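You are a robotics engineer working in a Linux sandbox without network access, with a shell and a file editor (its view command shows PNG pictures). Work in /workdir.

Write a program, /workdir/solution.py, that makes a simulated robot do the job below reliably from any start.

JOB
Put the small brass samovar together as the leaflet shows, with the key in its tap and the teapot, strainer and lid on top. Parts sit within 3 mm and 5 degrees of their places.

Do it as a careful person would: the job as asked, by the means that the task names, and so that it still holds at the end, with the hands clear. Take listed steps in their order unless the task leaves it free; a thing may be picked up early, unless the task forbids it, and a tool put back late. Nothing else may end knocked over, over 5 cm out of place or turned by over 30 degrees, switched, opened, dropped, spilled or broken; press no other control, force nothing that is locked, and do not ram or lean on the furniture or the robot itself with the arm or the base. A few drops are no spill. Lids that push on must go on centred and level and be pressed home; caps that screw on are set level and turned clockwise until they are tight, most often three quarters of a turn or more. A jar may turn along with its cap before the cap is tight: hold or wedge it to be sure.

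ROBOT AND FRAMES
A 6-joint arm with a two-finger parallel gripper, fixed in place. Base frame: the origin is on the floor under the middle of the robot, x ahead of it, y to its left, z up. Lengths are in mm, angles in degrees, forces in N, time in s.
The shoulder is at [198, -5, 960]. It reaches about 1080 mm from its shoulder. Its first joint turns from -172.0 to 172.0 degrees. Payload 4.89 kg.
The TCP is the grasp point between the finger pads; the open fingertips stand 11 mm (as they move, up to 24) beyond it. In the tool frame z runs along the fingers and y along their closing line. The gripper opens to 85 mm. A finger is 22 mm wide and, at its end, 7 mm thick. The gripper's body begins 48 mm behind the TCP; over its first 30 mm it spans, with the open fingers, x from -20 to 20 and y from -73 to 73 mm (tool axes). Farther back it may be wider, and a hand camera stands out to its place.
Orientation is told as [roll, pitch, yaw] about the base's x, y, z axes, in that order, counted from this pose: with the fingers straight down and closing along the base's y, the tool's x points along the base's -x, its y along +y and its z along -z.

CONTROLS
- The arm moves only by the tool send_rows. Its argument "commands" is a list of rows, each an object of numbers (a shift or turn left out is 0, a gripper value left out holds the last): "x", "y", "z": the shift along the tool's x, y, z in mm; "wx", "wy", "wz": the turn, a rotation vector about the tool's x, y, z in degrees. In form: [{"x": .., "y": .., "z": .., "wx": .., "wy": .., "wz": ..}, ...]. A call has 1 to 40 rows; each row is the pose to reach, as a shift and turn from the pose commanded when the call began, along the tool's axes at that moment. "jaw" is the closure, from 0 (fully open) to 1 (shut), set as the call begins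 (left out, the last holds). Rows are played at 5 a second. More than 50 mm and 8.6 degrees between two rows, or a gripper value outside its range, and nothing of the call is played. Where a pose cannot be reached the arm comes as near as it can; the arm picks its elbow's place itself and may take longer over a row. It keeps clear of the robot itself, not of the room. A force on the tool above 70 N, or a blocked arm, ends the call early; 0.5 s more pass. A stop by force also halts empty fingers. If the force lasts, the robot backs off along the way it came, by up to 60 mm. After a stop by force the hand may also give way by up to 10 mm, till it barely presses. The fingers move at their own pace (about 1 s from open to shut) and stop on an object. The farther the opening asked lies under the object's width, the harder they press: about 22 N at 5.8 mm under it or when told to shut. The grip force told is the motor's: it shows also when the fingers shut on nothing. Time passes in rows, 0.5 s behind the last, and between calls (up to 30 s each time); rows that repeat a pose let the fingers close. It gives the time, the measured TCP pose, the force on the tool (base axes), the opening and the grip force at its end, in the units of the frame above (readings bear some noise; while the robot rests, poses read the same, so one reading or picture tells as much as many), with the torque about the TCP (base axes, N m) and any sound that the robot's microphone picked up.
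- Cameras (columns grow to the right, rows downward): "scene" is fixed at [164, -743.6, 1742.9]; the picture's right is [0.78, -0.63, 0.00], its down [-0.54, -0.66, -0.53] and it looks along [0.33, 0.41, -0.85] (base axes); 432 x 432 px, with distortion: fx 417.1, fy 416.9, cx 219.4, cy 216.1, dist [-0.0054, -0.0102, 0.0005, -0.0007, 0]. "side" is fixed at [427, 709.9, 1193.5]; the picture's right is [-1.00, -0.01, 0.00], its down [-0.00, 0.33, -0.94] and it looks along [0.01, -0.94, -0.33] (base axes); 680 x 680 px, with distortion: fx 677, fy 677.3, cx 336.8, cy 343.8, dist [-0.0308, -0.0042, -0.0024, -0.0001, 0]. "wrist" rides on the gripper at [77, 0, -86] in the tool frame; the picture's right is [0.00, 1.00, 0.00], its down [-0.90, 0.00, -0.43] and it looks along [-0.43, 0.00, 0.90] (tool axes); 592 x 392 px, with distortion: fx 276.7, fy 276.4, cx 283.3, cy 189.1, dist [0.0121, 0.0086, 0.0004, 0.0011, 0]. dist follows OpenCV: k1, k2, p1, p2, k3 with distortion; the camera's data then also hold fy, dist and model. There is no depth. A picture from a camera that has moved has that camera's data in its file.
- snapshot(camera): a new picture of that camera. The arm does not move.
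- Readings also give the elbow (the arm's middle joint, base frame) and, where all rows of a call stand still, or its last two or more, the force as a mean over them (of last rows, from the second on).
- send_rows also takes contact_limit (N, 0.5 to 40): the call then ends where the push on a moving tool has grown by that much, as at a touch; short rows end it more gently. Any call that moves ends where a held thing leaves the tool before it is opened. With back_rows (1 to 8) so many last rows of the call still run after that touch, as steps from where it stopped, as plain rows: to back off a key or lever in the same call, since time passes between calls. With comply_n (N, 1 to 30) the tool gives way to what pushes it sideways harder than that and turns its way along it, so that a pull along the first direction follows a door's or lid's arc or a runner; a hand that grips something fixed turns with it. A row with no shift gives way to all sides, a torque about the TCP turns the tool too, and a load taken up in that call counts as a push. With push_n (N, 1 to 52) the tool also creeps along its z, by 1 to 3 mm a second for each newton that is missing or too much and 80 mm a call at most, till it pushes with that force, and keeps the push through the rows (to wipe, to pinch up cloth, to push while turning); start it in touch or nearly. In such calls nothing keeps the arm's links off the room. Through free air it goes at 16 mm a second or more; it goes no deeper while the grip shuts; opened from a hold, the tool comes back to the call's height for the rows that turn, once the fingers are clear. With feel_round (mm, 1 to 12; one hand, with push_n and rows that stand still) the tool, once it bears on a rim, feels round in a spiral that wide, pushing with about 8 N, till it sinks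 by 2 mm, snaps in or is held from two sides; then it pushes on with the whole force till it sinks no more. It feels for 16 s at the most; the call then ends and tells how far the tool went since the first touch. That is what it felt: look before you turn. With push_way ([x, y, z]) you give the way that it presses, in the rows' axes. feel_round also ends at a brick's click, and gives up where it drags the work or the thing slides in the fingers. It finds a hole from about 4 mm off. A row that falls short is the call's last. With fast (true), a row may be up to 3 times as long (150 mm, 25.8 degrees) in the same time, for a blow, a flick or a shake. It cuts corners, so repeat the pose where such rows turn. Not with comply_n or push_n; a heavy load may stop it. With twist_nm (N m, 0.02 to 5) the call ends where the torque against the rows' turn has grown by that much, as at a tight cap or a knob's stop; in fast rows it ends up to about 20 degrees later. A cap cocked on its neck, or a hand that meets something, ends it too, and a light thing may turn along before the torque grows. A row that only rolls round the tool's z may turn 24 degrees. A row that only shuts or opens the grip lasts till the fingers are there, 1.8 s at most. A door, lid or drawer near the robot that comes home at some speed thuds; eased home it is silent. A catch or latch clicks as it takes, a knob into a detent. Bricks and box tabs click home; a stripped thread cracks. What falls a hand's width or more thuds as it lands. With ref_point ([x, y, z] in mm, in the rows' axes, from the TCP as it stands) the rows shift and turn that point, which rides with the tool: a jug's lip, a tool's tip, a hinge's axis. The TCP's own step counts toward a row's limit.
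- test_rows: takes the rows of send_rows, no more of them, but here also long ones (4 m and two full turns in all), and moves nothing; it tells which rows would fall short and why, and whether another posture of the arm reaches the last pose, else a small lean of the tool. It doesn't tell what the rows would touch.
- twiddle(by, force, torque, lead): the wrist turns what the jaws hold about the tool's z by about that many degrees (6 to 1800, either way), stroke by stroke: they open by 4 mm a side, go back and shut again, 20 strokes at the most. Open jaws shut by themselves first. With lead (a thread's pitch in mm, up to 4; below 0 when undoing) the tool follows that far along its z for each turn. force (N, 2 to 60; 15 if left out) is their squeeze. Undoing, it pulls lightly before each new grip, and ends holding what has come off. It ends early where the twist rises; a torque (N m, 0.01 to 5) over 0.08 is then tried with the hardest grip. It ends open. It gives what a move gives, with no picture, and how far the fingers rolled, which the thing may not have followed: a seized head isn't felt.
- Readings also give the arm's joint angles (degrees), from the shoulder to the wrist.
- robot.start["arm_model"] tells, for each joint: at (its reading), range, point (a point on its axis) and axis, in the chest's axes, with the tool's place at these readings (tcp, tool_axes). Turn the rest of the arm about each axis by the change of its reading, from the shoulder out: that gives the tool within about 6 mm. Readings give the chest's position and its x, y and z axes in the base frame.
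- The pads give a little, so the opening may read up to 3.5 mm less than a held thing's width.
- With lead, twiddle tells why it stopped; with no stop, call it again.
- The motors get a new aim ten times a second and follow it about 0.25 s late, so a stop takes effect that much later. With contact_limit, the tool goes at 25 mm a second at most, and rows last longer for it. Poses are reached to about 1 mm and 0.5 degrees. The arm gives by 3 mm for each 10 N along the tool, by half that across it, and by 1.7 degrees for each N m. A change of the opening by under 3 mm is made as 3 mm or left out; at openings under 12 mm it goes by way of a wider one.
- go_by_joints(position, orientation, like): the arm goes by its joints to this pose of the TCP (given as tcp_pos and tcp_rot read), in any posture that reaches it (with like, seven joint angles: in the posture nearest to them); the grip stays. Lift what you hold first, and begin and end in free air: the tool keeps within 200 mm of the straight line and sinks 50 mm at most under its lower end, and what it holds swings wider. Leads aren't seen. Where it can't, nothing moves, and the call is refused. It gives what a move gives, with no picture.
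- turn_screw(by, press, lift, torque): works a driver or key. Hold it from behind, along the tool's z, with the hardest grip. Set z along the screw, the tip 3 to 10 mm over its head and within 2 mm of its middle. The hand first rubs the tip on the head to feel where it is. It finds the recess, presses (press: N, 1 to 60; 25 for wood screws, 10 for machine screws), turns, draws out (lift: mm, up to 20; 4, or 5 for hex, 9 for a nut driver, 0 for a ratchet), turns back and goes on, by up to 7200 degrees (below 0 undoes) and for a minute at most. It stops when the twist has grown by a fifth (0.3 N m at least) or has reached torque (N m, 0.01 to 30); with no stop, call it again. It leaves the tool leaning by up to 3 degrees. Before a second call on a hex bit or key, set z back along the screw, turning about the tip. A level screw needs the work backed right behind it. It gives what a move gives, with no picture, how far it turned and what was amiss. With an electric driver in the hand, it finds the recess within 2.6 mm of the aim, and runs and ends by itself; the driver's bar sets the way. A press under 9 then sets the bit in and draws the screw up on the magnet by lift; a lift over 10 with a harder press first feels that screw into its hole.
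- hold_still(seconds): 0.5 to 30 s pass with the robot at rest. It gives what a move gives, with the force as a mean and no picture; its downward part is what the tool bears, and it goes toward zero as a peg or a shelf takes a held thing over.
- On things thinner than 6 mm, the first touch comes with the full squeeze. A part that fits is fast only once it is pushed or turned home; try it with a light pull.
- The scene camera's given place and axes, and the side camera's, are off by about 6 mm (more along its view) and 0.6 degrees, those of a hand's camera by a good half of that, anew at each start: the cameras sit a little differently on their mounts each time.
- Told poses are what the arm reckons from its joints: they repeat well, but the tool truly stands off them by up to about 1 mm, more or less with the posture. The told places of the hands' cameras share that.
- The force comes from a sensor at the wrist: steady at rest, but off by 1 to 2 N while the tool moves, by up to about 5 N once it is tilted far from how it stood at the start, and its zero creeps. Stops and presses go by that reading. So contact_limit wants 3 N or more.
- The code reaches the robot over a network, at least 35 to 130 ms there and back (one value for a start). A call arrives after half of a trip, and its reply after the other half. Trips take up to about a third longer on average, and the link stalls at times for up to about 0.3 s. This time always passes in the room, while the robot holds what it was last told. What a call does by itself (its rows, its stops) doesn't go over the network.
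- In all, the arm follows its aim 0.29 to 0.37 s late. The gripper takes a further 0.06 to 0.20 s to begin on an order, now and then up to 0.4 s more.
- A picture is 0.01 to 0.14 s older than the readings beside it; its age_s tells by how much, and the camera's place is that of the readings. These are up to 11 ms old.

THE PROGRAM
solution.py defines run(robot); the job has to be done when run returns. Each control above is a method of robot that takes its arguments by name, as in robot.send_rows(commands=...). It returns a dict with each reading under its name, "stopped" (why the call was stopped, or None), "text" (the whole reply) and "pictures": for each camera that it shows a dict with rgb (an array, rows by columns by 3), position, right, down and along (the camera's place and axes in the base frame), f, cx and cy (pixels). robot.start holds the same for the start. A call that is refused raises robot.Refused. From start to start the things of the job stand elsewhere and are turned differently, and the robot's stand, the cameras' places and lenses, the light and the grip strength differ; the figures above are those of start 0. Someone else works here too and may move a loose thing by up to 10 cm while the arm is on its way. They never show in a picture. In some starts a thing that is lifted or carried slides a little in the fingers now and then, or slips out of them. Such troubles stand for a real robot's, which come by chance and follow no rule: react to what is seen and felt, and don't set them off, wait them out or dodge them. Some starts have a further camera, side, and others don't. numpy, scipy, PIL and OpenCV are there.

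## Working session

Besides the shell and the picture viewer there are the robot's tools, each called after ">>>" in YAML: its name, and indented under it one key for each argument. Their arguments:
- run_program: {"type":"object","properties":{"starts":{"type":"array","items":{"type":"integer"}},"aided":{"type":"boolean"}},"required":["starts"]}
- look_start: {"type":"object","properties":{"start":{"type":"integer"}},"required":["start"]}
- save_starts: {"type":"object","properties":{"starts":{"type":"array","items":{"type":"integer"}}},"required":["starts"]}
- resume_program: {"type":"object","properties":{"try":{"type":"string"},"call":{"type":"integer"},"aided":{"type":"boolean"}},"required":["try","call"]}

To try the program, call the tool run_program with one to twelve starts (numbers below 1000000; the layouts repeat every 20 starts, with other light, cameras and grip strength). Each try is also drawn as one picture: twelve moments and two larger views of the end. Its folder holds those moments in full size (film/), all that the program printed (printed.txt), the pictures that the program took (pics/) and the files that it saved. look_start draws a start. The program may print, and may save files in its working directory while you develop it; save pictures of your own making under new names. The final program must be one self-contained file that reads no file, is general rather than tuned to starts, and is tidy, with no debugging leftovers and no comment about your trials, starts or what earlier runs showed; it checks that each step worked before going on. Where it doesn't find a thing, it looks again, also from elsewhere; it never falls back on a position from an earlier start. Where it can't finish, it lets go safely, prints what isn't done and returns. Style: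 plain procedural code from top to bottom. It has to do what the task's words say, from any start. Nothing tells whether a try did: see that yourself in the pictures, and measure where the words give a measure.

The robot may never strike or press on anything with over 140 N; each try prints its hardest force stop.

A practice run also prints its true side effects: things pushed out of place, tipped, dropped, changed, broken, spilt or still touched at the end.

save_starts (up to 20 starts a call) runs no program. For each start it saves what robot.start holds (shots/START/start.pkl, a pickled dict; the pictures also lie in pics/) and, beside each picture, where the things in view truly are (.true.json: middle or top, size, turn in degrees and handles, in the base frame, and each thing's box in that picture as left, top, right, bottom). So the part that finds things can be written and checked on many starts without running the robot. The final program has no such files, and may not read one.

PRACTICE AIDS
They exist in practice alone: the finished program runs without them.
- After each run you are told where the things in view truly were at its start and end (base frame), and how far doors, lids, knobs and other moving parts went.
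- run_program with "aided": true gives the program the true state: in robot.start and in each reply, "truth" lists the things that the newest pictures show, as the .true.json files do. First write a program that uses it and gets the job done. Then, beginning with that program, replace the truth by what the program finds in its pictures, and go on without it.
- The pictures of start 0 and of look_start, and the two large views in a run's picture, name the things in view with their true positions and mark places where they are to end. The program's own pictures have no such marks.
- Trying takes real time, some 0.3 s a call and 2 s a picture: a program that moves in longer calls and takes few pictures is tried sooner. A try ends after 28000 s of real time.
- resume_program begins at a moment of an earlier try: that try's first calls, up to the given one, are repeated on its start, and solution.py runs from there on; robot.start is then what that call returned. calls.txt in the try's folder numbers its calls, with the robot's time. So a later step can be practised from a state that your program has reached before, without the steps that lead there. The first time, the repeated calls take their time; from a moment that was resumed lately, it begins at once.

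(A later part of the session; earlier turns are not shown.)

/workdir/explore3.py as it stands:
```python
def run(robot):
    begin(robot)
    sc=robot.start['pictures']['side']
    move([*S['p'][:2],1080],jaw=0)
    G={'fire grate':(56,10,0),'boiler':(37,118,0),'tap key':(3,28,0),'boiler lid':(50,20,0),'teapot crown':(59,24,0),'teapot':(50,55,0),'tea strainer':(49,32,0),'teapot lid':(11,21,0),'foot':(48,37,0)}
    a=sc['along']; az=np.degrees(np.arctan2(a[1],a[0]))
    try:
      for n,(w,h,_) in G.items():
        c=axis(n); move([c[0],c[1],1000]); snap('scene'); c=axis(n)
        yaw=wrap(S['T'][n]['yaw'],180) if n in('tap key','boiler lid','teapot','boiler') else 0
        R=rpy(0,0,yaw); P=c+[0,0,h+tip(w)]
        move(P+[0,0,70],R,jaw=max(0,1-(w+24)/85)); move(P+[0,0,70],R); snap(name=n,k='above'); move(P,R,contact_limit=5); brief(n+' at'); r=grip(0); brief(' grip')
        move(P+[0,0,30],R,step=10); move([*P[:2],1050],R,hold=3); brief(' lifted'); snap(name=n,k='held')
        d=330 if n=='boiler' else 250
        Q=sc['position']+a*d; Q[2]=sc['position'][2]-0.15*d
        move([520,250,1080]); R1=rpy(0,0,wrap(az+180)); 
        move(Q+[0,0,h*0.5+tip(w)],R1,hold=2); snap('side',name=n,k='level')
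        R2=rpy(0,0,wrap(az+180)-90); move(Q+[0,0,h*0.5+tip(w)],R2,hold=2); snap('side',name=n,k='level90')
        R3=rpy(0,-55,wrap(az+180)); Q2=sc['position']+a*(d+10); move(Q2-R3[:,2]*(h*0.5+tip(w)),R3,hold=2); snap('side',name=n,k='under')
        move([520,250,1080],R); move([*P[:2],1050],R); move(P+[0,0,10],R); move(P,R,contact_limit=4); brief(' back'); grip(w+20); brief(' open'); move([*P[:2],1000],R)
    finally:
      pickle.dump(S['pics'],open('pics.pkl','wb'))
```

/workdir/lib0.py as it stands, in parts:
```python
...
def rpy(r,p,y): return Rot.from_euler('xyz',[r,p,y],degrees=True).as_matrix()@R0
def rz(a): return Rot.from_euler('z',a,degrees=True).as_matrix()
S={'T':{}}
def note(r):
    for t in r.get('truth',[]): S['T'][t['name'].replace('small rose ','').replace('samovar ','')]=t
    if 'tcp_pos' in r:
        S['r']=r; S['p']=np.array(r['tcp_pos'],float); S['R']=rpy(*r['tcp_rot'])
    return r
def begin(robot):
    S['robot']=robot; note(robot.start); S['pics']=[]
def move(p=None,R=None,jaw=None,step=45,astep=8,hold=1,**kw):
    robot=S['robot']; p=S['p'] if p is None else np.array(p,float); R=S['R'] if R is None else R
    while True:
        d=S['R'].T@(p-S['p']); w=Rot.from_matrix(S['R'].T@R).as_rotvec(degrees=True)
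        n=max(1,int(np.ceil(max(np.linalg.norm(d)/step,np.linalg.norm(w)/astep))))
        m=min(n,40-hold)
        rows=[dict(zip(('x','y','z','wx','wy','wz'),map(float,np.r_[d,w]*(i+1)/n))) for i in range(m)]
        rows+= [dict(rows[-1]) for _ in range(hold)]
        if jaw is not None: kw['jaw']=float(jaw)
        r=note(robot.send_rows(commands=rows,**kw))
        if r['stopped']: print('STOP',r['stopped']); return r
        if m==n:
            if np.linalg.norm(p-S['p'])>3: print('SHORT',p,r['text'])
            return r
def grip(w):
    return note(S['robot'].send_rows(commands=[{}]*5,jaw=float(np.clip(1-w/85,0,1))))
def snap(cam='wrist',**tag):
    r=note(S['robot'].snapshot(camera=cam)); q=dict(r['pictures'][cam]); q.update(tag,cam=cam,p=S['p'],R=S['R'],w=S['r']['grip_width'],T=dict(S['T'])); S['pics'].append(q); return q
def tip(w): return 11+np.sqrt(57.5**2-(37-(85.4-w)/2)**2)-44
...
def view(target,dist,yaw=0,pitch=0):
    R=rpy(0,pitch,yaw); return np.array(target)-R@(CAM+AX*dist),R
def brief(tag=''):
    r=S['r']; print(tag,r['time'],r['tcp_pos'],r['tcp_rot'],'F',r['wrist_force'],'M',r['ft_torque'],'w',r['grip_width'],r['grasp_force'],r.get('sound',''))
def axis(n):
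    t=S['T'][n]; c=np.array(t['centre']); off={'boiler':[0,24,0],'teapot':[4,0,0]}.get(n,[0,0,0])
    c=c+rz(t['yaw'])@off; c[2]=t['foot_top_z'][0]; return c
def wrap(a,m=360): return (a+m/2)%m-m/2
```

View /workdir/v/a.png

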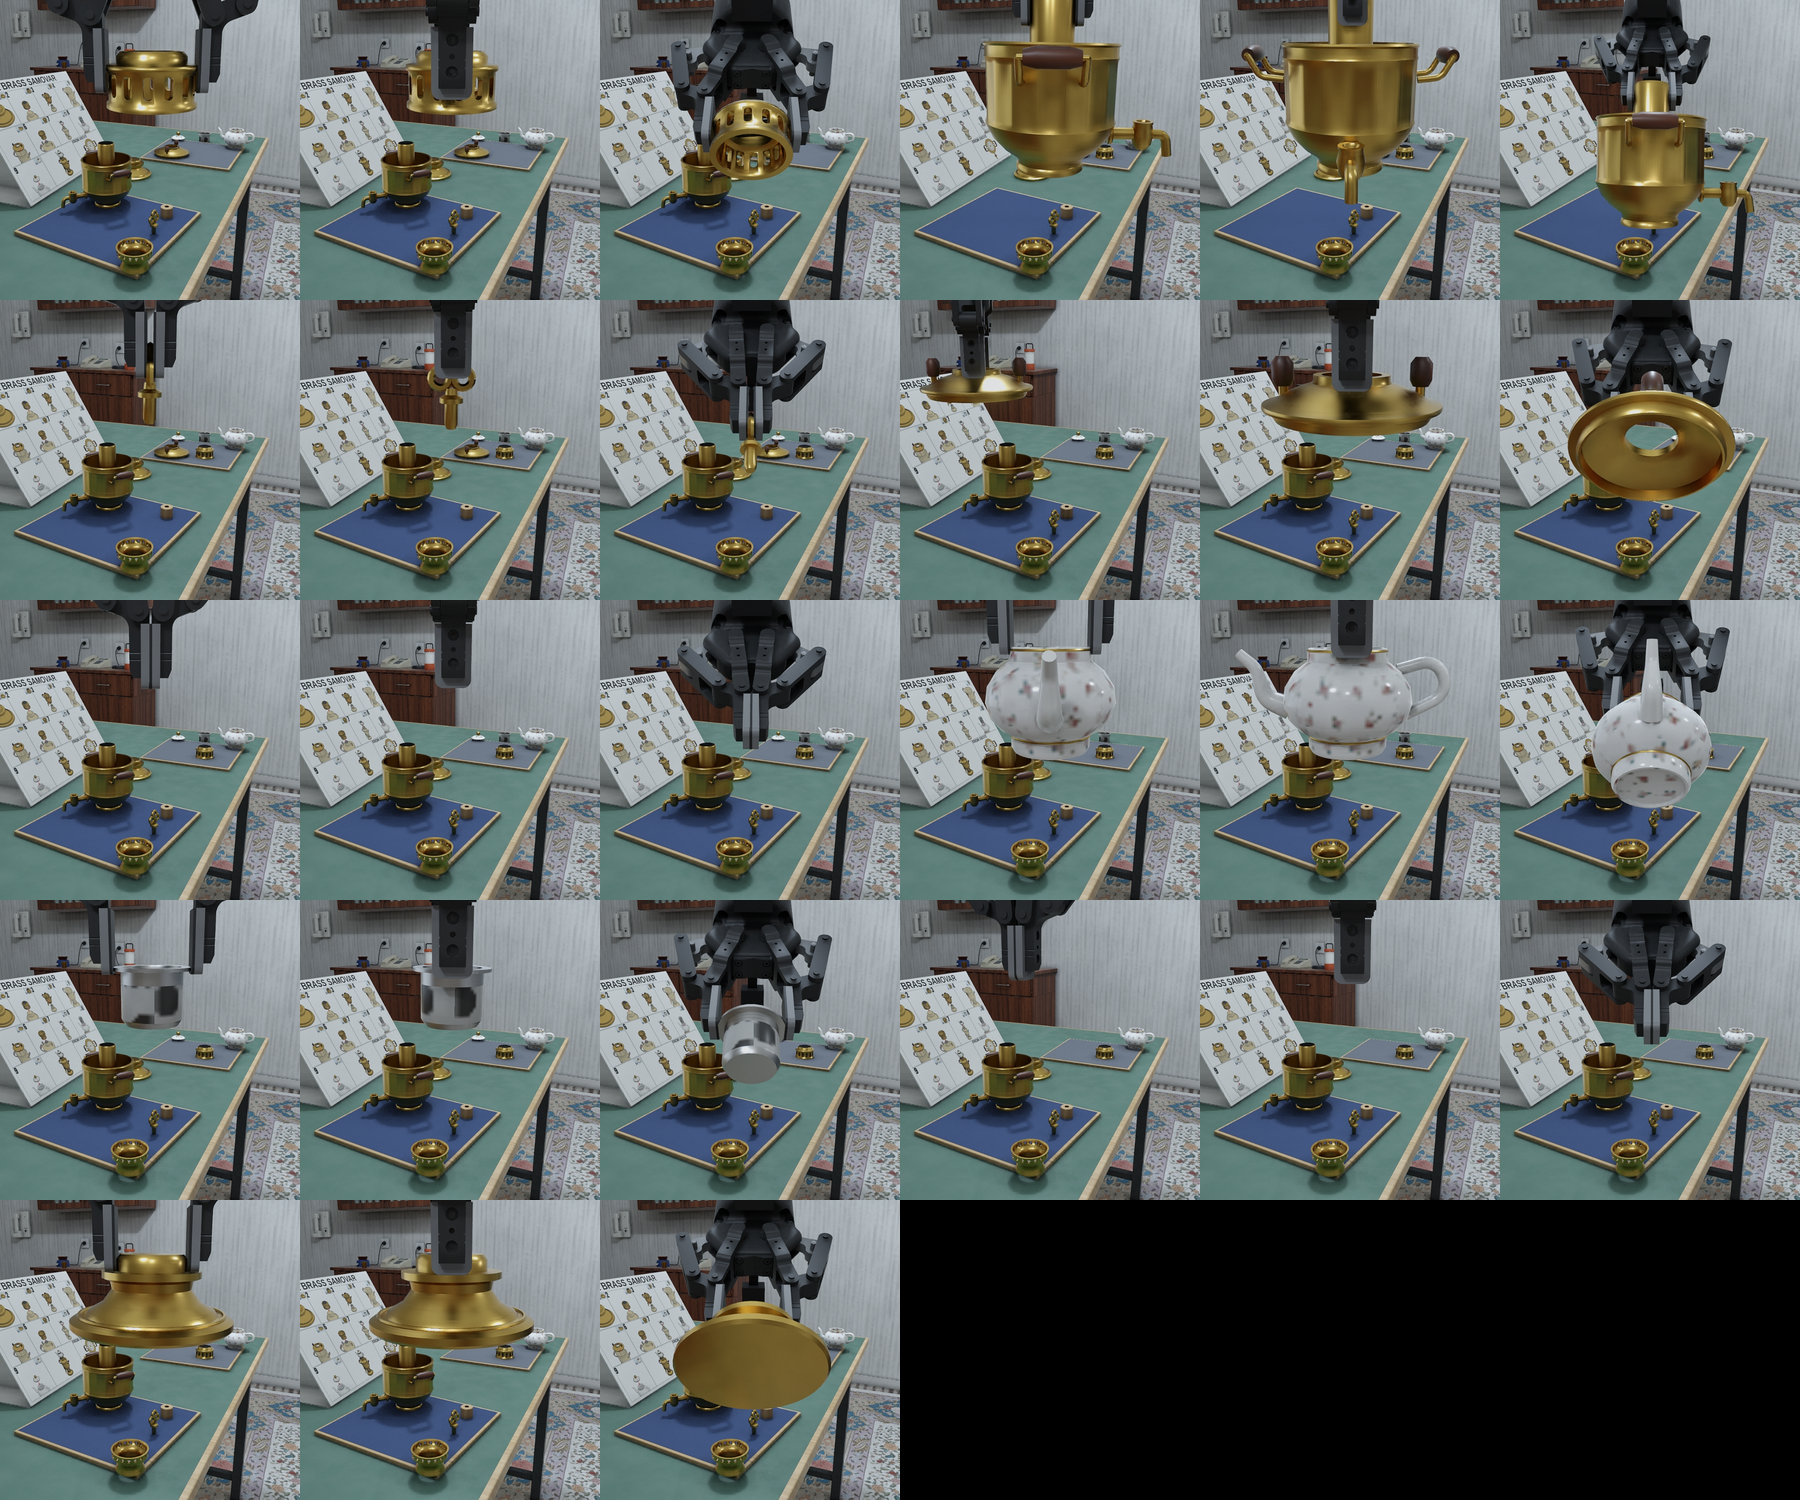

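```bash
cd /workdir; cat > vis.py <<'EOF'
import numpy as np, cv2, pickle, glob
def proj(c,P):
    P=np.asarray(P,float)-c['position']; x=P@c['right']; y=P@c['down']; z=P@c['along']; x=x/z; y=y/z
    k1,k2,p1,p2,k3=c['dist']; r=x*x+y*y; g=1+k1*r+k2*r*r+k3*r**3
    return np.stack([c['f']*(x*g+2*p1*x*y+p2*(r+2*x*x))+c['cx'],c['fy']*(y*g+p1*(r+2*y*y)+2*p2*x*y)+c['cy']],-1)
def plane(c,o,u,v,ur,vr,s,grid=5):
    U,V=np.meshgrid(np.arange(ur[0],ur[1],1/s),np.arange(vr[1],vr[0],-1/s))
    m=proj(c,o+U[...,None]*u+V[...,None]*v).astype(np.float32)
    im=cv2.remap(c['rgb'],m[...,0],m[...,1],cv2.INTER_CUBIC)
    im=(255*(im/255.)**0.75).astype(np.uint8)
    g=im.copy()
    for a in range(-200,200,grid):
        x=int(round((a-ur[0])*s)); y=int(round((vr[1]-a)*s)); col=(0,255,255) if a%(2*grid)==0 else (255,255,255)
        cv2.line(g,(x,0),(x,9999),col,1); cv2.line(g,(0,y),(9999,y),col,1)
    im=cv2.addWeighted(im,.72,g,.28,0)
    for a in range(-200,200,2*grid):
        x=int(round((a-ur[0])*s)); y=int(round((vr[1]-a)*s))
        cv2.putText(im,str(a),(x+2,12),0,.4,(255,0,0),1); cv2.putText(im,str(a),(2,y-2),0,.4,(255,0,0),1)
    return im
def save(n,ims,cols):
    h=max(i.shape[0] for i in ims); w=max(i.shape[1] for i in ims); rows=-(-len(ims)//cols)
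    M=np.zeros((h*rows,w*cols,3),np.uint8)
    for k,i in enumerate(ims): M[h*(k//cols):h*(k//cols)+i.shape[0],w*(k%cols):w*(k%cols)+i.shape[1]]=i
    cv2.imwrite(n,M[...,::-1])
def load(run,f='pics.pkl'): return pickle.load(open(glob.glob(f'runs/{run:03d}_*/'+f)[0],'rb'))
EOF
cat > t1.py <<'EOF'
from vis import *
from scipy.optimize import least_squares
from scipy.spatial.transform import Rotation as Rot
o=[q for q in load(5) if q['cam']=='side']
H={'fire grate':778.9-749,'boiler':890-749,'tap key':801.1-749,'boiler lid':791.3-749,'teapot':825.3-749,'tea strainer':793.8-740,'foot':798.3-740}
ims={}
for q in o:
    if q['name'] in H and q['k']!='under':
        a=q['p']-q['position']; a[2]=0; a/=np.linalg.norm(a); u=np.cross(a,[0,0,1.])
        O=q['p']-[0,0,H[q['name']]]+u*0
        b=q['name']=='boiler'
        ims[q['name'],q['k']]=plane(q,O,u,np.array([0,0,1.]),(-70,115) if b else (-75,75) if q['name'] in('teapot','foot','boiler lid') else (-40,45),(-15,140) if b else (-15,70),6 if b else 6 if q['name'] in('teapot','foot','boiler lid') else 7)
save('v/a.png',[ims['boiler','level']],1)
save('v/b.png',[ims['fire grate','level90'],ims['tap key','level90'],ims['tea strainer','level']],3)
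save('v/c.png',[ims['teapot','level90'],ims['boiler lid','level90'],ims['foot','level90'],ims['teapot','level']],2)
EOF
python3 t1.py
```

```text
(no output)
```

View /workdir/v/a.png

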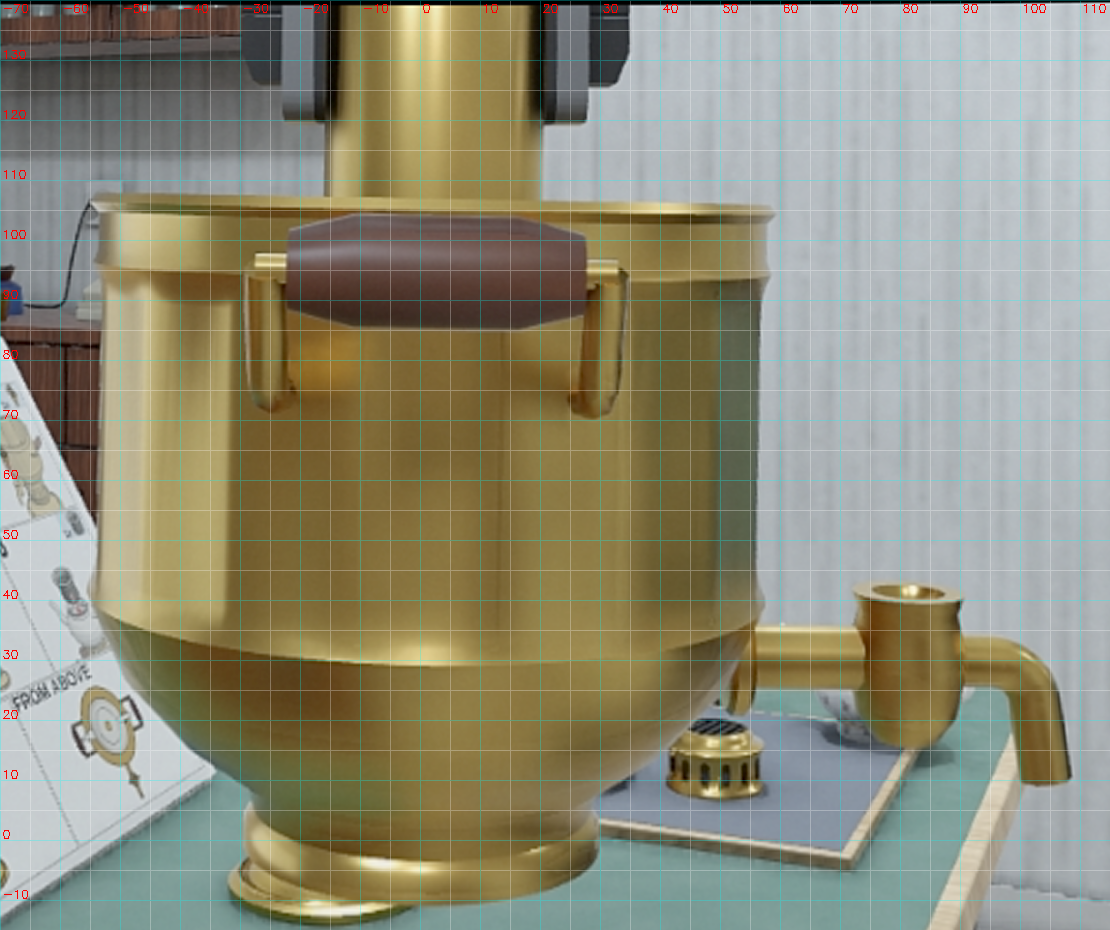

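View /workdir/v/b.png

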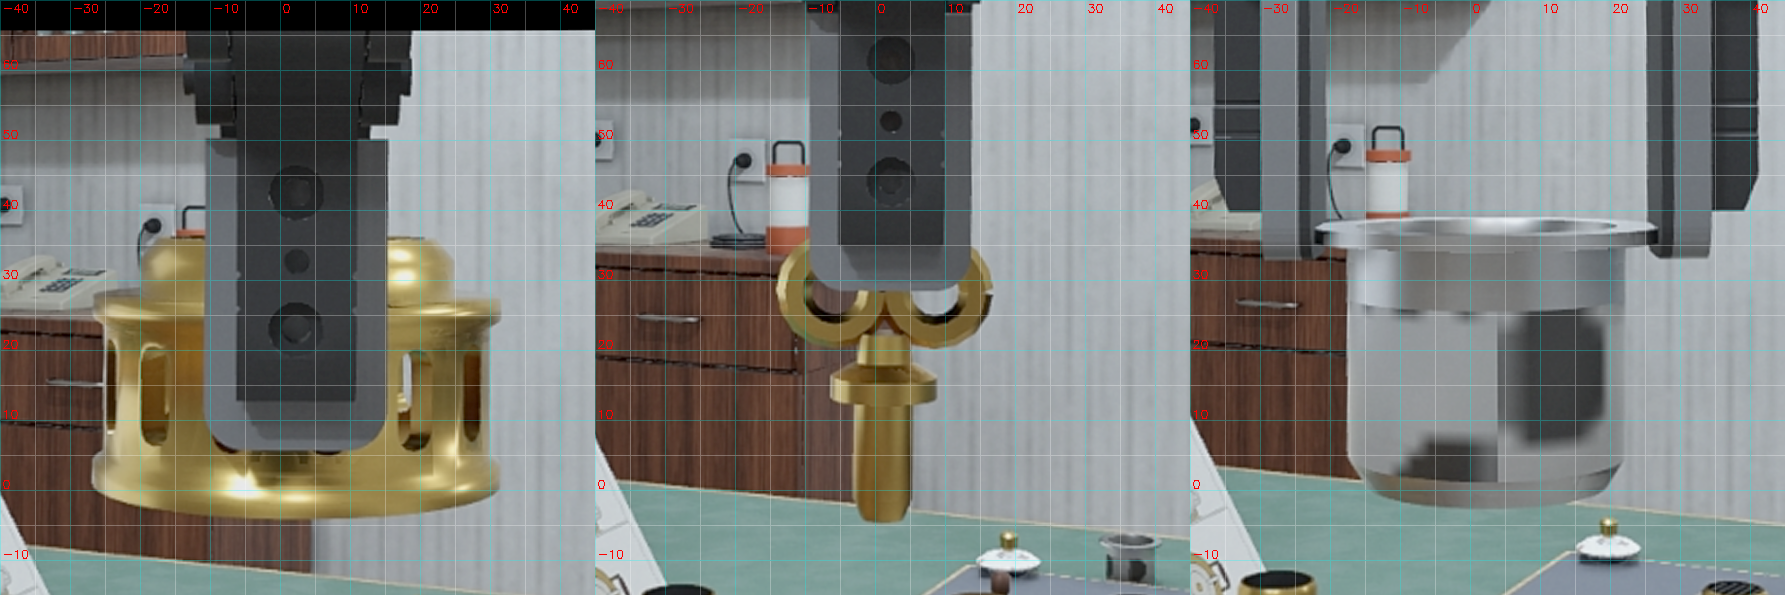

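View /workdir/v/c.png

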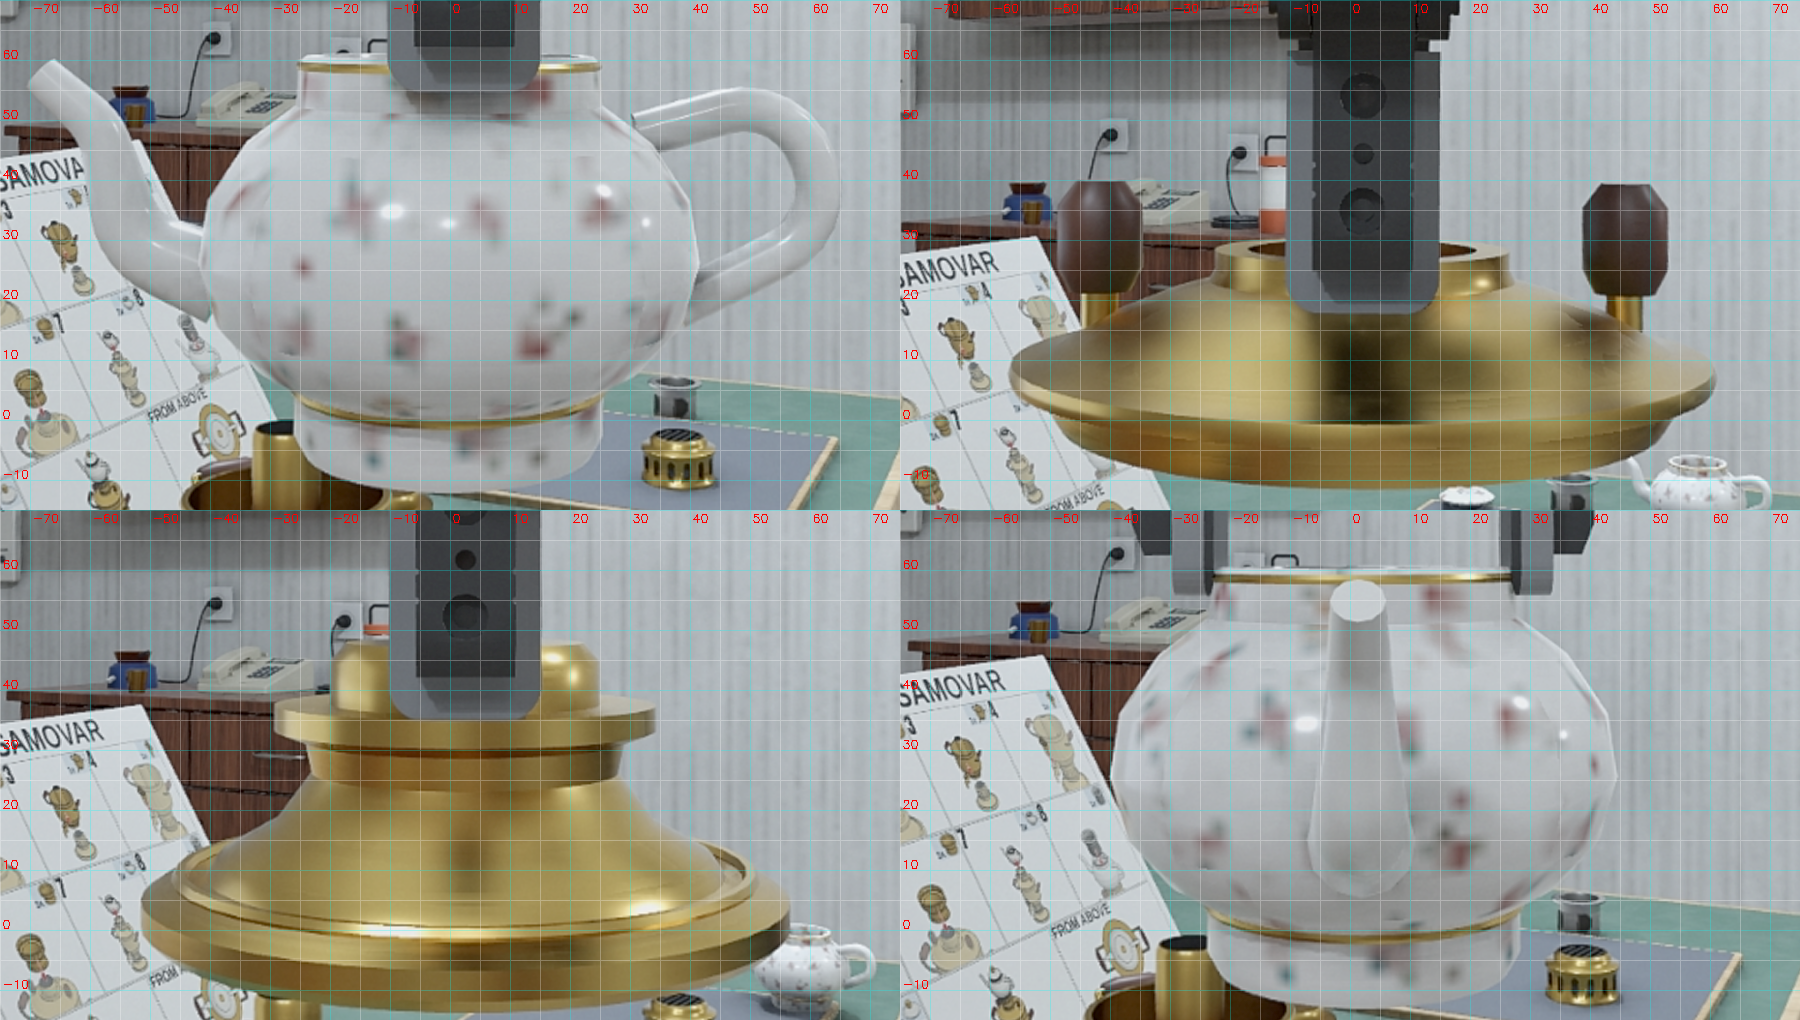

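```bash
cd /workdir
cat > explore4.py <<'EOF'
def run(robot):
    begin(robot)
    move([*S['p'][:2],1100],jaw=0)
    # name: width, tip height, seat z guess
    G={'fire grate':(56,10,776),'boiler':(36,114,802),'tap key':(30,22,827),'boiler lid':(48,21.5,902),'teapot crown':(59,22,929),'teapot':(48,55.5,955),'tea strainer':(49,27,985),'teapot lid':(14,18.5,1015)}
    def ring(c,n,k,d=150):
        for yaw in (-80,0,80):
            p,R=view(c,d,yaw,-3); move(p,R,hold=2); snap(name=n,k=k)
        move(S['p']+[0,0,40],rpy(0,0,0))
    try:
      for n,(w,h,seat) in G.items():
        snap('scene'); c=axis(n); move([c[0],c[1],1100]); snap(name=n,k='high'); c=axis(n)
        ty=S['T'][n]['yaw']
        if n=='teapot lid':
            pass
        yaw={'boiler':wrap(ty+90,360),'tap key':wrap(ty+90,180),'boiler lid':wrap(ty,180),'teapot':wrap(ty,180)}.get(n,0)
        if n=='boiler': yaw=wrap(yaw,90)
        lean=-15 if n in('teapot lid',) else 0
        R=rpy(0,0,yaw); P=c+[0,0,h]
        if lean: yaw=-45; R=rpy(0,lean,yaw); P=P+[0,0,1.5]
        P=P-R[:,2]*tip(w)
        move(P-R[:,2]*60,R,jaw=max(0,1-(w+20)/85)); move(P-R[:,2]*40,R); snap(name=n,k='above'); move(P,R,contact_limit=5); brief(n+' at'); grip(0); brief(' grip')
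        P=S['p'].copy(); off=R.T@(c-P)
        move(P+[0,0,30],R,step=10); move([*P[:2],max(seat+h+tip(w)+(60 if n!='tap key' else 110),960)],R,hold=3); brief(' lifted'); snap(name=n,k='held')
        by=-90 if n=='boiler' or 'boiler_done' not in S else S['T']['boiler']['yaw']
        tgt=axis({'fire grate':'foot','boiler':'fire grate','tea strainer':'teapot','teapot lid':'tea strainer','teapot':'teapot crown'}.get(n,'boiler'))
        if n=='tap key': tgt=tgt+rz(by)@[0,-79,0]
        y2=yaw+wrap(by-ty,360 if n in('boiler','teapot') else 180) if n in('boiler','teapot','tap key','boiler lid') else 0
        y2=wrap(y2,360 if n in('boiler','teapot') else 180)
        R2=rpy(0,lean,y2); tgt[2]=seat; Q=tgt-R2@off
        move([*Q[:2],S['p'][2]],R2); move(Q+[0,0,45],R2); move(Q+[0,0,45],R2); snap(name=n,k='hover'); brief(' hover')
        move(Q+[0,0,14],R2,contact_limit=4); brief(' near'); move(Q+[0,0,-6 if n!='tap key' else 1],R2,step=.7,contact_limit=3); brief(' down'); print('  bottom z',(S['p']+S['R']@off).round(1))
        note(robot.hold_still(seconds=.5)); brief(' still'); snap('side',name=n,k='placed'); grip(w+12); brief(' open'); move(S['p']+[0,0,110 if n=='tap key' else 70],R2,step=20)
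        snap(name=n,k='after'); print('  truth',S['T'][n]); S['boiler_done']=1
        if n!='tap key': 
            move(S['p']+[0,0,20],jaw=0); ring(tgt+[0,0,S['T'][n]['size'][2]],n,'ring',170)
        move([*S['p'][:2],max(1100,S['p'][2])])
    finally:
      pickle.dump(S['pics'],open('pics.pkl','wb'))
EOF
sed -i "s/print('SHORT',p,r\['text'\])/print('SHORT',p,S['p'])/; s/print('STOP',r\['stopped'\])/print('STOP',r['stopped'][:70])/; s/>3: print/>6: print/" lib0.py
cat lib0.py explore4.py > solution.py
```

```text
(no output)
```

>>> run_program:
  starts: [17]
  aided: true

```text
start 17: the program did not end by itself; ended at 24782 s after 14793 calls; force stops 0; side effects: sv boiler is still touched; picture: runs/006_start17/film.png
truly, at the start (base frame, mm): samovar foot middle [520.0, -252.0, 763.0], turned -100.0 degrees; fire grate middle [379.0, -540.0, 766.0], turned -75.0 degrees; samovar boiler middle [579.0, 21.0, 819.0], turned 99.0 degrees; tap key middle [372.0, -117.0, 765.0], turned -42.0 degrees; boiler lid middle [553.0, -531.0, 768.0], turned 107.0 degrees; teapot crown middle [403.0, 66.0, 767.0], turned -174.0 degrees; small rose teapot middle [416.0, -683.0, 781.0], turned -92.0 degrees; tea strainer middle [499.0, -728.0, 767.0], turned -92.0 degrees; small rose teapot lid middle [549.0, -649.0, 765.0], turned 171.0 degrees; blue felt board middle [524.0, -24.0, 755.0], turned -93.0 degrees; samovar leaflet middle [827.0, -230.0, 873.0], turned -78.0 degrees
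truly, at the end (base frame, mm): samovar foot middle [520.0, -252.0, 763.0], turned -100.0 degrees; fire grate middle [520.0, -253.0, 793.0], turned -75.0 degrees; samovar boiler middle [529.0, -181.0, 864.0], turned -109.0 degrees; tap key middle [372.0, -117.0, 765.0], turned -42.0 degrees; boiler lid middle [553.0, -531.0, 768.0], turned 107.0 degrees; teapot crown middle [403.0, 66.0, 767.0], turned -174.0 degrees; small rose teapot middle [416.0, -683.0, 781.0], turned -92.0 degrees; tea strainer middle [499.0, -728.0, 767.0], turned -92.0 degrees; small rose teapot lid middle [549.0, -649.0, 765.0], turned 171.0 degrees; blue felt board middle [524.0, -24.0, 755.0], turned -93.0 degrees; samovar leaflet middle [827.0, -230.0, 873.0], turned -78.0 degrees
fire grate at 10.8 [379.4, -539.9, 779.2] [0.0, 0.0, 0.0] F [-0.4, -0.1, 0.0] M [0.03, -0.04, 0.0] w 76.4 0.1 
 grip 13.1 [379.4, -539.9, 779.3] [0.0, 0.0, 0.0] F [-0.4, 0.1, 0.0] M [0.01, -0.05, -0.01] w 54.0 22.6 
 lifted 16.6 [379.5, -539.7, 959.9] [0.0, 0.0, 0.0] F [-0.9, -0.6, -1.2] M [0.1, -0.11, -0.01] w 54.0 22.5 
 hover 21.7 [520.5, -252.4, 851.5] [0.0, 0.0, 0.0] F [-0.3, 0.5, -1.0] M [-0.07, -0.03, 0.02] w 54.0 22.7 
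 near 23.9 [521.1, -251.2, 820.0] [0.0, 0.0, 0.0] F [-1.0, 0.0, -0.3] M [0.0, -0.13, 0.0] w 54.0 22.7 
STOP stopped in row 24: the force on the tool changed by as much as was ask
 down 29.4 [520.0, -251.9, 806.4] [0.0, 0.0, 0.0] F [-0.1, -0.4, 0.5] M [0.06, 0.0, 0.01] w 54.0 22.2 
  bottom z [ 519.6 -252.   776.1]
 still 30.4 [520.0, -251.9, 806.4] [0.0, 0.0, 0.0] F [-0.2, -0.1, 0.5] M [0.06, -0.02, 0.0] w 54.0 22.9 
 open 32.8 [520.0, -251.9, 806.4] [0.0, 0.0, 0.0] F [-0.3, 0.0, 0.3] M [0.02, -0.03, 0.0] w 68.8 0.0 
  truth {'name': 'fire grate', 'centre': [520.0, -252.0, 793.0], 'size': [56.0, 56.0, 34.0], 'yaw': -75.0, 'tilt': 0, 'foot_top_z': [776.0, 810.0]}
boiler at 58.3 [555.5, 18.2, 886.5] [0.0, 0.1, 8.9] F [-0.5, -0.5, -0.6] M [0.07, -0.06, 0.03] w 56.4 0.1 
 grip 60.4 [555.6, 18.1, 886.7] [0.1, 0.1, 8.9] F [-0.2, -1.4, -0.2] M [0.11, -0.05, 0.01] w 36.0 22.3 
 lifted 63.7 [555.2, 17.4, 999.9] [0.0, -0.1, 8.9] F [-0.3, -0.4, -4.7] M [0.07, -0.04, -0.01] w 36.0 22.4 
SHORT [ 519.56556712 -252.79627029  999.9       ] [ 528.9 -186.   999. ]
SHORT [ 519.56556712 -252.79627029  984.7       ] [ 530.  -186.6  999. ]
SHORT [ 519.56556712 -252.79627029  984.7       ] [ 530.6 -185.6  998.6]
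 hover 69.6 [530.6, -185.6, 998.6] [0.1, 0.0, 138.5] F [-0.6, 0.2, -5.3] M [-0.03, -0.07, 0.0] w 36.0 22.5 
SHORT [ 519.56556712 -252.79627029  953.7       ] [ 530.7 -185.7  998.2]
 near 70.5 [530.7, -185.7, 998.2] [0.1, 0.0, 138.5] F [-0.5, -0.1, -5.1] M [0.03, -0.06, 0.01] w 36.0 22.5
```

```bash
cd /workdir; ls runs/006*/ runs/006*/pics | head -40
```

```text
runs/006_start17/:
calls.txt
film
film.png
pics
printed.txt
solution.py

runs/006_start17/pics:
000_scene.json
000_scene.png
000_side.json
000_side.png
000_wrist.json
000_wrist.png
002_scene.json
002_scene.png
004_wrist.json
004_wrist.png
008_wrist.json
008_wrist.png
014_wrist.json
014_wrist.png
019_wrist.json
019_wrist.png
024_side.json
024_side.png
028_wrist.json
028_wrist.png
031_wrist.json
031_wrist.png
034_wrist.json
034_wrist.png
036_wrist.json
036_wrist.png
040_scene.json
040_scene.png
042_wrist.json
042_wrist.png
046_wrist.json
```

```bash
cd /workdir; python3 - <<'EOF'
s=open('lib0.py').read()
a=s.index('def move('); b=s.index('def grip(')
new='''def unit(v): return v/np.linalg.norm(v)
def arm(p,R):
    t=R[:,2]; C=p-242*t; d=C[:2]-[60,0]; D=np.linalg.norm(d)
    q1=np.arctan2(d[1],d[0])-np.arcsin(min(1,134/D)); n=np.array([-np.sin(q1),np.cos(q1),0]); f=np.array([n[1],-n[0],0])
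    u=unit(np.cross(n,t)); W=C+100*u; span=np.hypot((W-[60,0,0])@f,W[2]-960)
    return span,np.degrees(np.arctan2(np.cross(u,R[:,0])@t,u@R[:,0])),u
def ok(p,R): s,q,_=arm(np.array(p,float),R); return s<808 and abs(q)<168
def path(p0,Ra,p1,Rb,step,astep):
    qa,qb=arm(p0,Ra)[1],arm(p1,Rb)[1]
    def at(s):
        p=p0+(p1-p0)*s; t=unit(Ra[:,2]*(1-s)+Rb[:,2]*s); u=arm(p,np.c_[t,t,t])[2]; q=np.radians(qa+(qb-qa)*s)
        x=u*np.cos(q)+np.cross(t,u)*np.sin(q); return p,np.c_[x,np.cross(t,x),t]
    rate=max(np.degrees(Rot.from_matrix(at(s)[1].T@at(s+.1)[1]).magnitude())*10 for s in np.arange(10)/10)
    n=max(1,int(np.ceil(max(np.linalg.norm(p1-p0)/step,rate/astep))))
    return [at((i+1)/n) for i in range(n)]
def move(p=None,R=None,jaw=None,step=45,astep=8,hold=1,**kw):
    robot=S['robot']; p=S['p'] if p is None else np.array(p,float); R=S['R'] if R is None else R
    if not ok(p,R): print('UNREACHABLE',p,arm(p,R)[:2]); return None
    todo=path(S['p'],S['R'],p,R,step,astep)
    if jaw is not None: kw['jaw']=float(jaw)
    while todo:
        m=1
        while m<min(len(todo),40-hold) and Rot.from_matrix(S['R'].T@todo[m][1]).magnitude()<2.8: m+=1
        rows=[dict(zip(('x','y','z','wx','wy','wz'),map(float,np.r_[S['R'].T@(a-S['p']),Rot.from_matrix(S['R'].T@b).as_rotvec(degrees=True)]))) for a,b in todo[:m]]
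        goal=todo[m-1][0]; todo=todo[m:]
        r=note(robot.send_rows(commands=rows+[rows[-1]]*hold,**kw))
        if r['stopped']: print('STOP',r['stopped'][:70]); return r
        if np.linalg.norm(goal-S['p'])>6: print('SHORT',goal,S['p']); return r
    return r
'''
s=s[:a]+new+s[b:]
s=s.replace("def note(r):\n","import time\nT0=time.time()\ndef note(r):\n    S['n']=S.get('n',0)+1\n    if S['n']>600 or time.time()-T0>1500: raise RuntimeError('guard')\n")
open('lib0.py','w').write(s)
s=open('explore4.py').read()
s=s.replace("        if n=='boiler': yaw=wrap(yaw,90)\n","        if n=='boiler': yaw=wrap(wrap(ty+90)/2,180)\n")
s=s.replace("by=-90 if n=='boiler' or 'boiler_done' not in S else","by=-90 if n in('boiler','fire grate') else")
s=s.replace("if n=='tap key': tgt","if n=='tap key': tgt")
s=s.replace("""        R2=rpy(0,lean,y2)""","""        if n=='tap key': y2=by+90
        R2=rpy(0,lean,y2)""")
open('explore4.py','w').write(s)
EOF
python3 - <<'EOF'
import os; os.chdir('/workdir')
exec(open('lib0.py').read())
print(arm(np.array([557.3, -651.7, 1046.0]),rpy(.2,.3,-.3))[:2], np.sqrt(425**2+392**2+2*425*392*np.cos(np.radians(33.5))),-61.7)
print(arm(np.array([517.4, 249.8, 1083.6]),rpy(-.3,0,-.2))[:2], np.sqrt(425**2+392**2+2*425*392*np.cos(np.radians(96.4))),14.1)
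P=path(np.array([555,18,1000.]),rpy(0,0,86),np.array([520,-250,1000.]),rpy(0,0,-103),45,8); print(len(P),[round(arm(*q)[1]) for q in P])
EOF
cat lib0.py explore4.py > solution.py
```

```text
(np.float64(782.5207923669213), np.float64(-61.70958587889049)) 782.3936067688568 -61.7
(np.float64(545.1566925068648), np.float64(14.081279766988224)) 545.1124212388232 14.1
24 [-93, -86, -80, -73, -66, -60, -53, -47, -40, -33, -27, -20, -13, -7, 0, 7, 13, 20, 26, 33, 40, 46, 53, 60]
```

>>> run_program:
  starts: [17]
  aided: true

```text
start 17: the program ran to its end; ended at 376 s after 242 calls; force stops 0; side effects: none; picture: runs/007_start17/film.png
truly, at the start (base frame, mm): samovar foot middle [520.0, -252.0, 763.0], turned -100.0 degrees; fire grate middle [379.0, -540.0, 766.0], turned -75.0 degrees; samovar boiler middle [579.0, 21.0, 819.0], turned 99.0 degrees; tap key middle [372.0, -117.0, 765.0], turned -42.0 degrees; boiler lid middle [553.0, -531.0, 768.0], turned 107.0 degrees; teapot crown middle [403.0, 66.0, 767.0], turned -174.0 degrees; small rose teapot middle [416.0, -683.0, 781.0], turned -92.0 degrees; tea strainer middle [499.0, -728.0, 767.0], turned -92.0 degrees; small rose teapot lid middle [549.0, -649.0, 765.0], turned 171.0 degrees; blue felt board middle [524.0, -24.0, 755.0], turned -93.0 degrees; samovar leaflet middle [827.0, -230.0, 873.0], turned -78.0 degrees
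truly, at the end (base frame, mm): samovar foot middle [522.0, -234.0, 763.0], turned -99.0 degrees; fire grate middle [522.0, -200.0, 806.0], turned -28.0 degrees; samovar boiler middle [497.0, -120.0, 825.0], turned -91.0 degrees; tap key middle [465.0, -131.0, 756.0], turned 6.0 degrees; boiler lid middle [524.0, -75.0, 837.0], turned 91.0 degrees; teapot crown middle [526.0, -25.0, 775.0], turned -162.0 degrees; small rose teapot middle [511.0, 37.0, 787.0], turned -93.0 degrees; tea strainer middle [429.0, -488.0, 758.0], turned -49.0 degrees; small rose teapot lid middle [429.0, -488.0, 785.0], turned -135.0 degrees; grey felt board middle [488.0, -643.0, 744.0], turned -92.0 degrees
HABLE [ 499. -728. 1100.] (np.float64(831.9309654289913), np.float64(-67.96736807036415))
tea strainer at 288.0 [498.5, -728.1, 797.4] [0.1, 0.1, 0.0] F [-0.8, 0.1, 0.2] M [-0.02, -0.13, 0.0] w 68.8 0.1 
 grip 290.2 [498.5, -728.1, 796.9] [0.1, 0.1, 0.0] F [-0.8, -0.1, 0.1] M [0.0, -0.11, -0.01] w 48.8 23.2 
UNREACHABLE [ 498.5        -728.1        1093.33976445] (np.float64(829.1393496735989), np.float64(-68.01235161959457))
 lifted 291.8 [498.2, -728.3, 827.0] [0.0, -0.3, -0.1] F [-0.7, 0.4, -0.5] M [-0.08, -0.08, -0.02] w 48.8 22.9 
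STOP stopped in row 12: the held thing left the tool; the commanded pose is
SHORT [ 518.43019037 -252.09939078 1077.9       ] [ 518.8 -254.7 1069.8]
 hover 298.6 [517.5, -252.2, 1078.3] [0.2, -0.1, -0.3] F [-0.9, -0.3, -0.8] M [0.03, -0.12, 0.0] w 7.5 22.6 
 near 300.8 [518.5, -252.7, 1046.9] [-0.3, 0.1, 0.2] F [-0.8, -0.1, 0.3] M [0.0, -0.11, 0.02] w 7.5 22.2 
 down 307.5 [519.2, -252.0, 1026.4] [0.2, 0.0, 0.2] F [-0.5, 0.2, -0.4] M [-0.03, -0.06, 0.02] w 7.5 22.8 
  bottom z [ 519.7 -251.7  978.5]
 still 308.6 [519.2, -251.9, 1026.4] [0.2, 0.0, 0.2] F [-0.7, 0.3, -0.7] M [-0.04, -0.1, 0.02] w 7.5 22.5 
 open 311.1 [519.2, -251.9, 1026.4] [0.2, 0.0, 0.2] F [-0.7, 0.2, -0.2] M [-0.03, -0.1, 0.01] w 61.6 0.1 
  truth {'name': 'tea strainer', 'centre': [424.0, -475.0, 758.0], 'size': [49.0, 49.0, 36.0], 'yaw': -46.0, 'tilt': 0, 'foot_top_z': [740.0, 776.0]}
teapot lid at 336.4 [544.2, -644.4, 793.0] [0.2, -15.1, -45.1] F [-0.6, 0.2, 0.7] M [0.0, -0.05, -0.03] w 34.5 0.1 
 grip 338.4 [544.2, -644.3, 793.0] [0.2, -15.1, -45.0] F [-0.5, 0.5, 0.8] M [-0.03, -0.01, -0.05] w 14.0 22.5 
 lifted 342.6 [543.7, -643.8, 1118.2] [-0.1, -15.1, -45.0] F [-1.2, 0.6, -0.3] M [-0.06, -0.15, -0.04] w 14.0 23.3 
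 hover 347.1 [417.0, -475.4, 1104.4] [0.5, -14.8, -0.1] F [-1.3, 0.8, 0.4] M [-0.11, -0.14, -0.03] w 14.0 22.4 
 near 349.3 [417.6, -474.6, 1072.3] [-0.1, -15.1, 0.0] F [-0.8, 0.2, 0.1] M [-0.04, -0.07, -0.02] w 14.0 22.6 
 down 355.8 [417.3, -474.9, 1053.1] [-0.1, -15.1, 0.0] F [-0.5, 0.4, 0.2] M [-0.06, -0.04, -0.02] w 14.0 22.8 
  bottom z [ 424.1 -474.9 1009.1]
 still 356.8 [417.3, -474.9, 1053.2] [-0.1, -15.1, 0.0] F [-0.2, 0.1, -0.1] M [-0.02, 0.0, -0.02] w 14.0 22.4 
 open 359.0 [417.3, -474.9, 1053.1] [-0.1, -15.1, 0.0] F [-0.1, 0.1, 0.0] M [-0.03, 0.0, -0.03] w 25.6 0.0 
  truth {'name': 'small rose teapot lid', 'centre': [429.0, -488.0, 785.0], 'size': [50.0, 50.0, 32.0], 'yaw': -135.0, 'tilt': 0, 'foot_top_z': [769.0, 801.0]}
```

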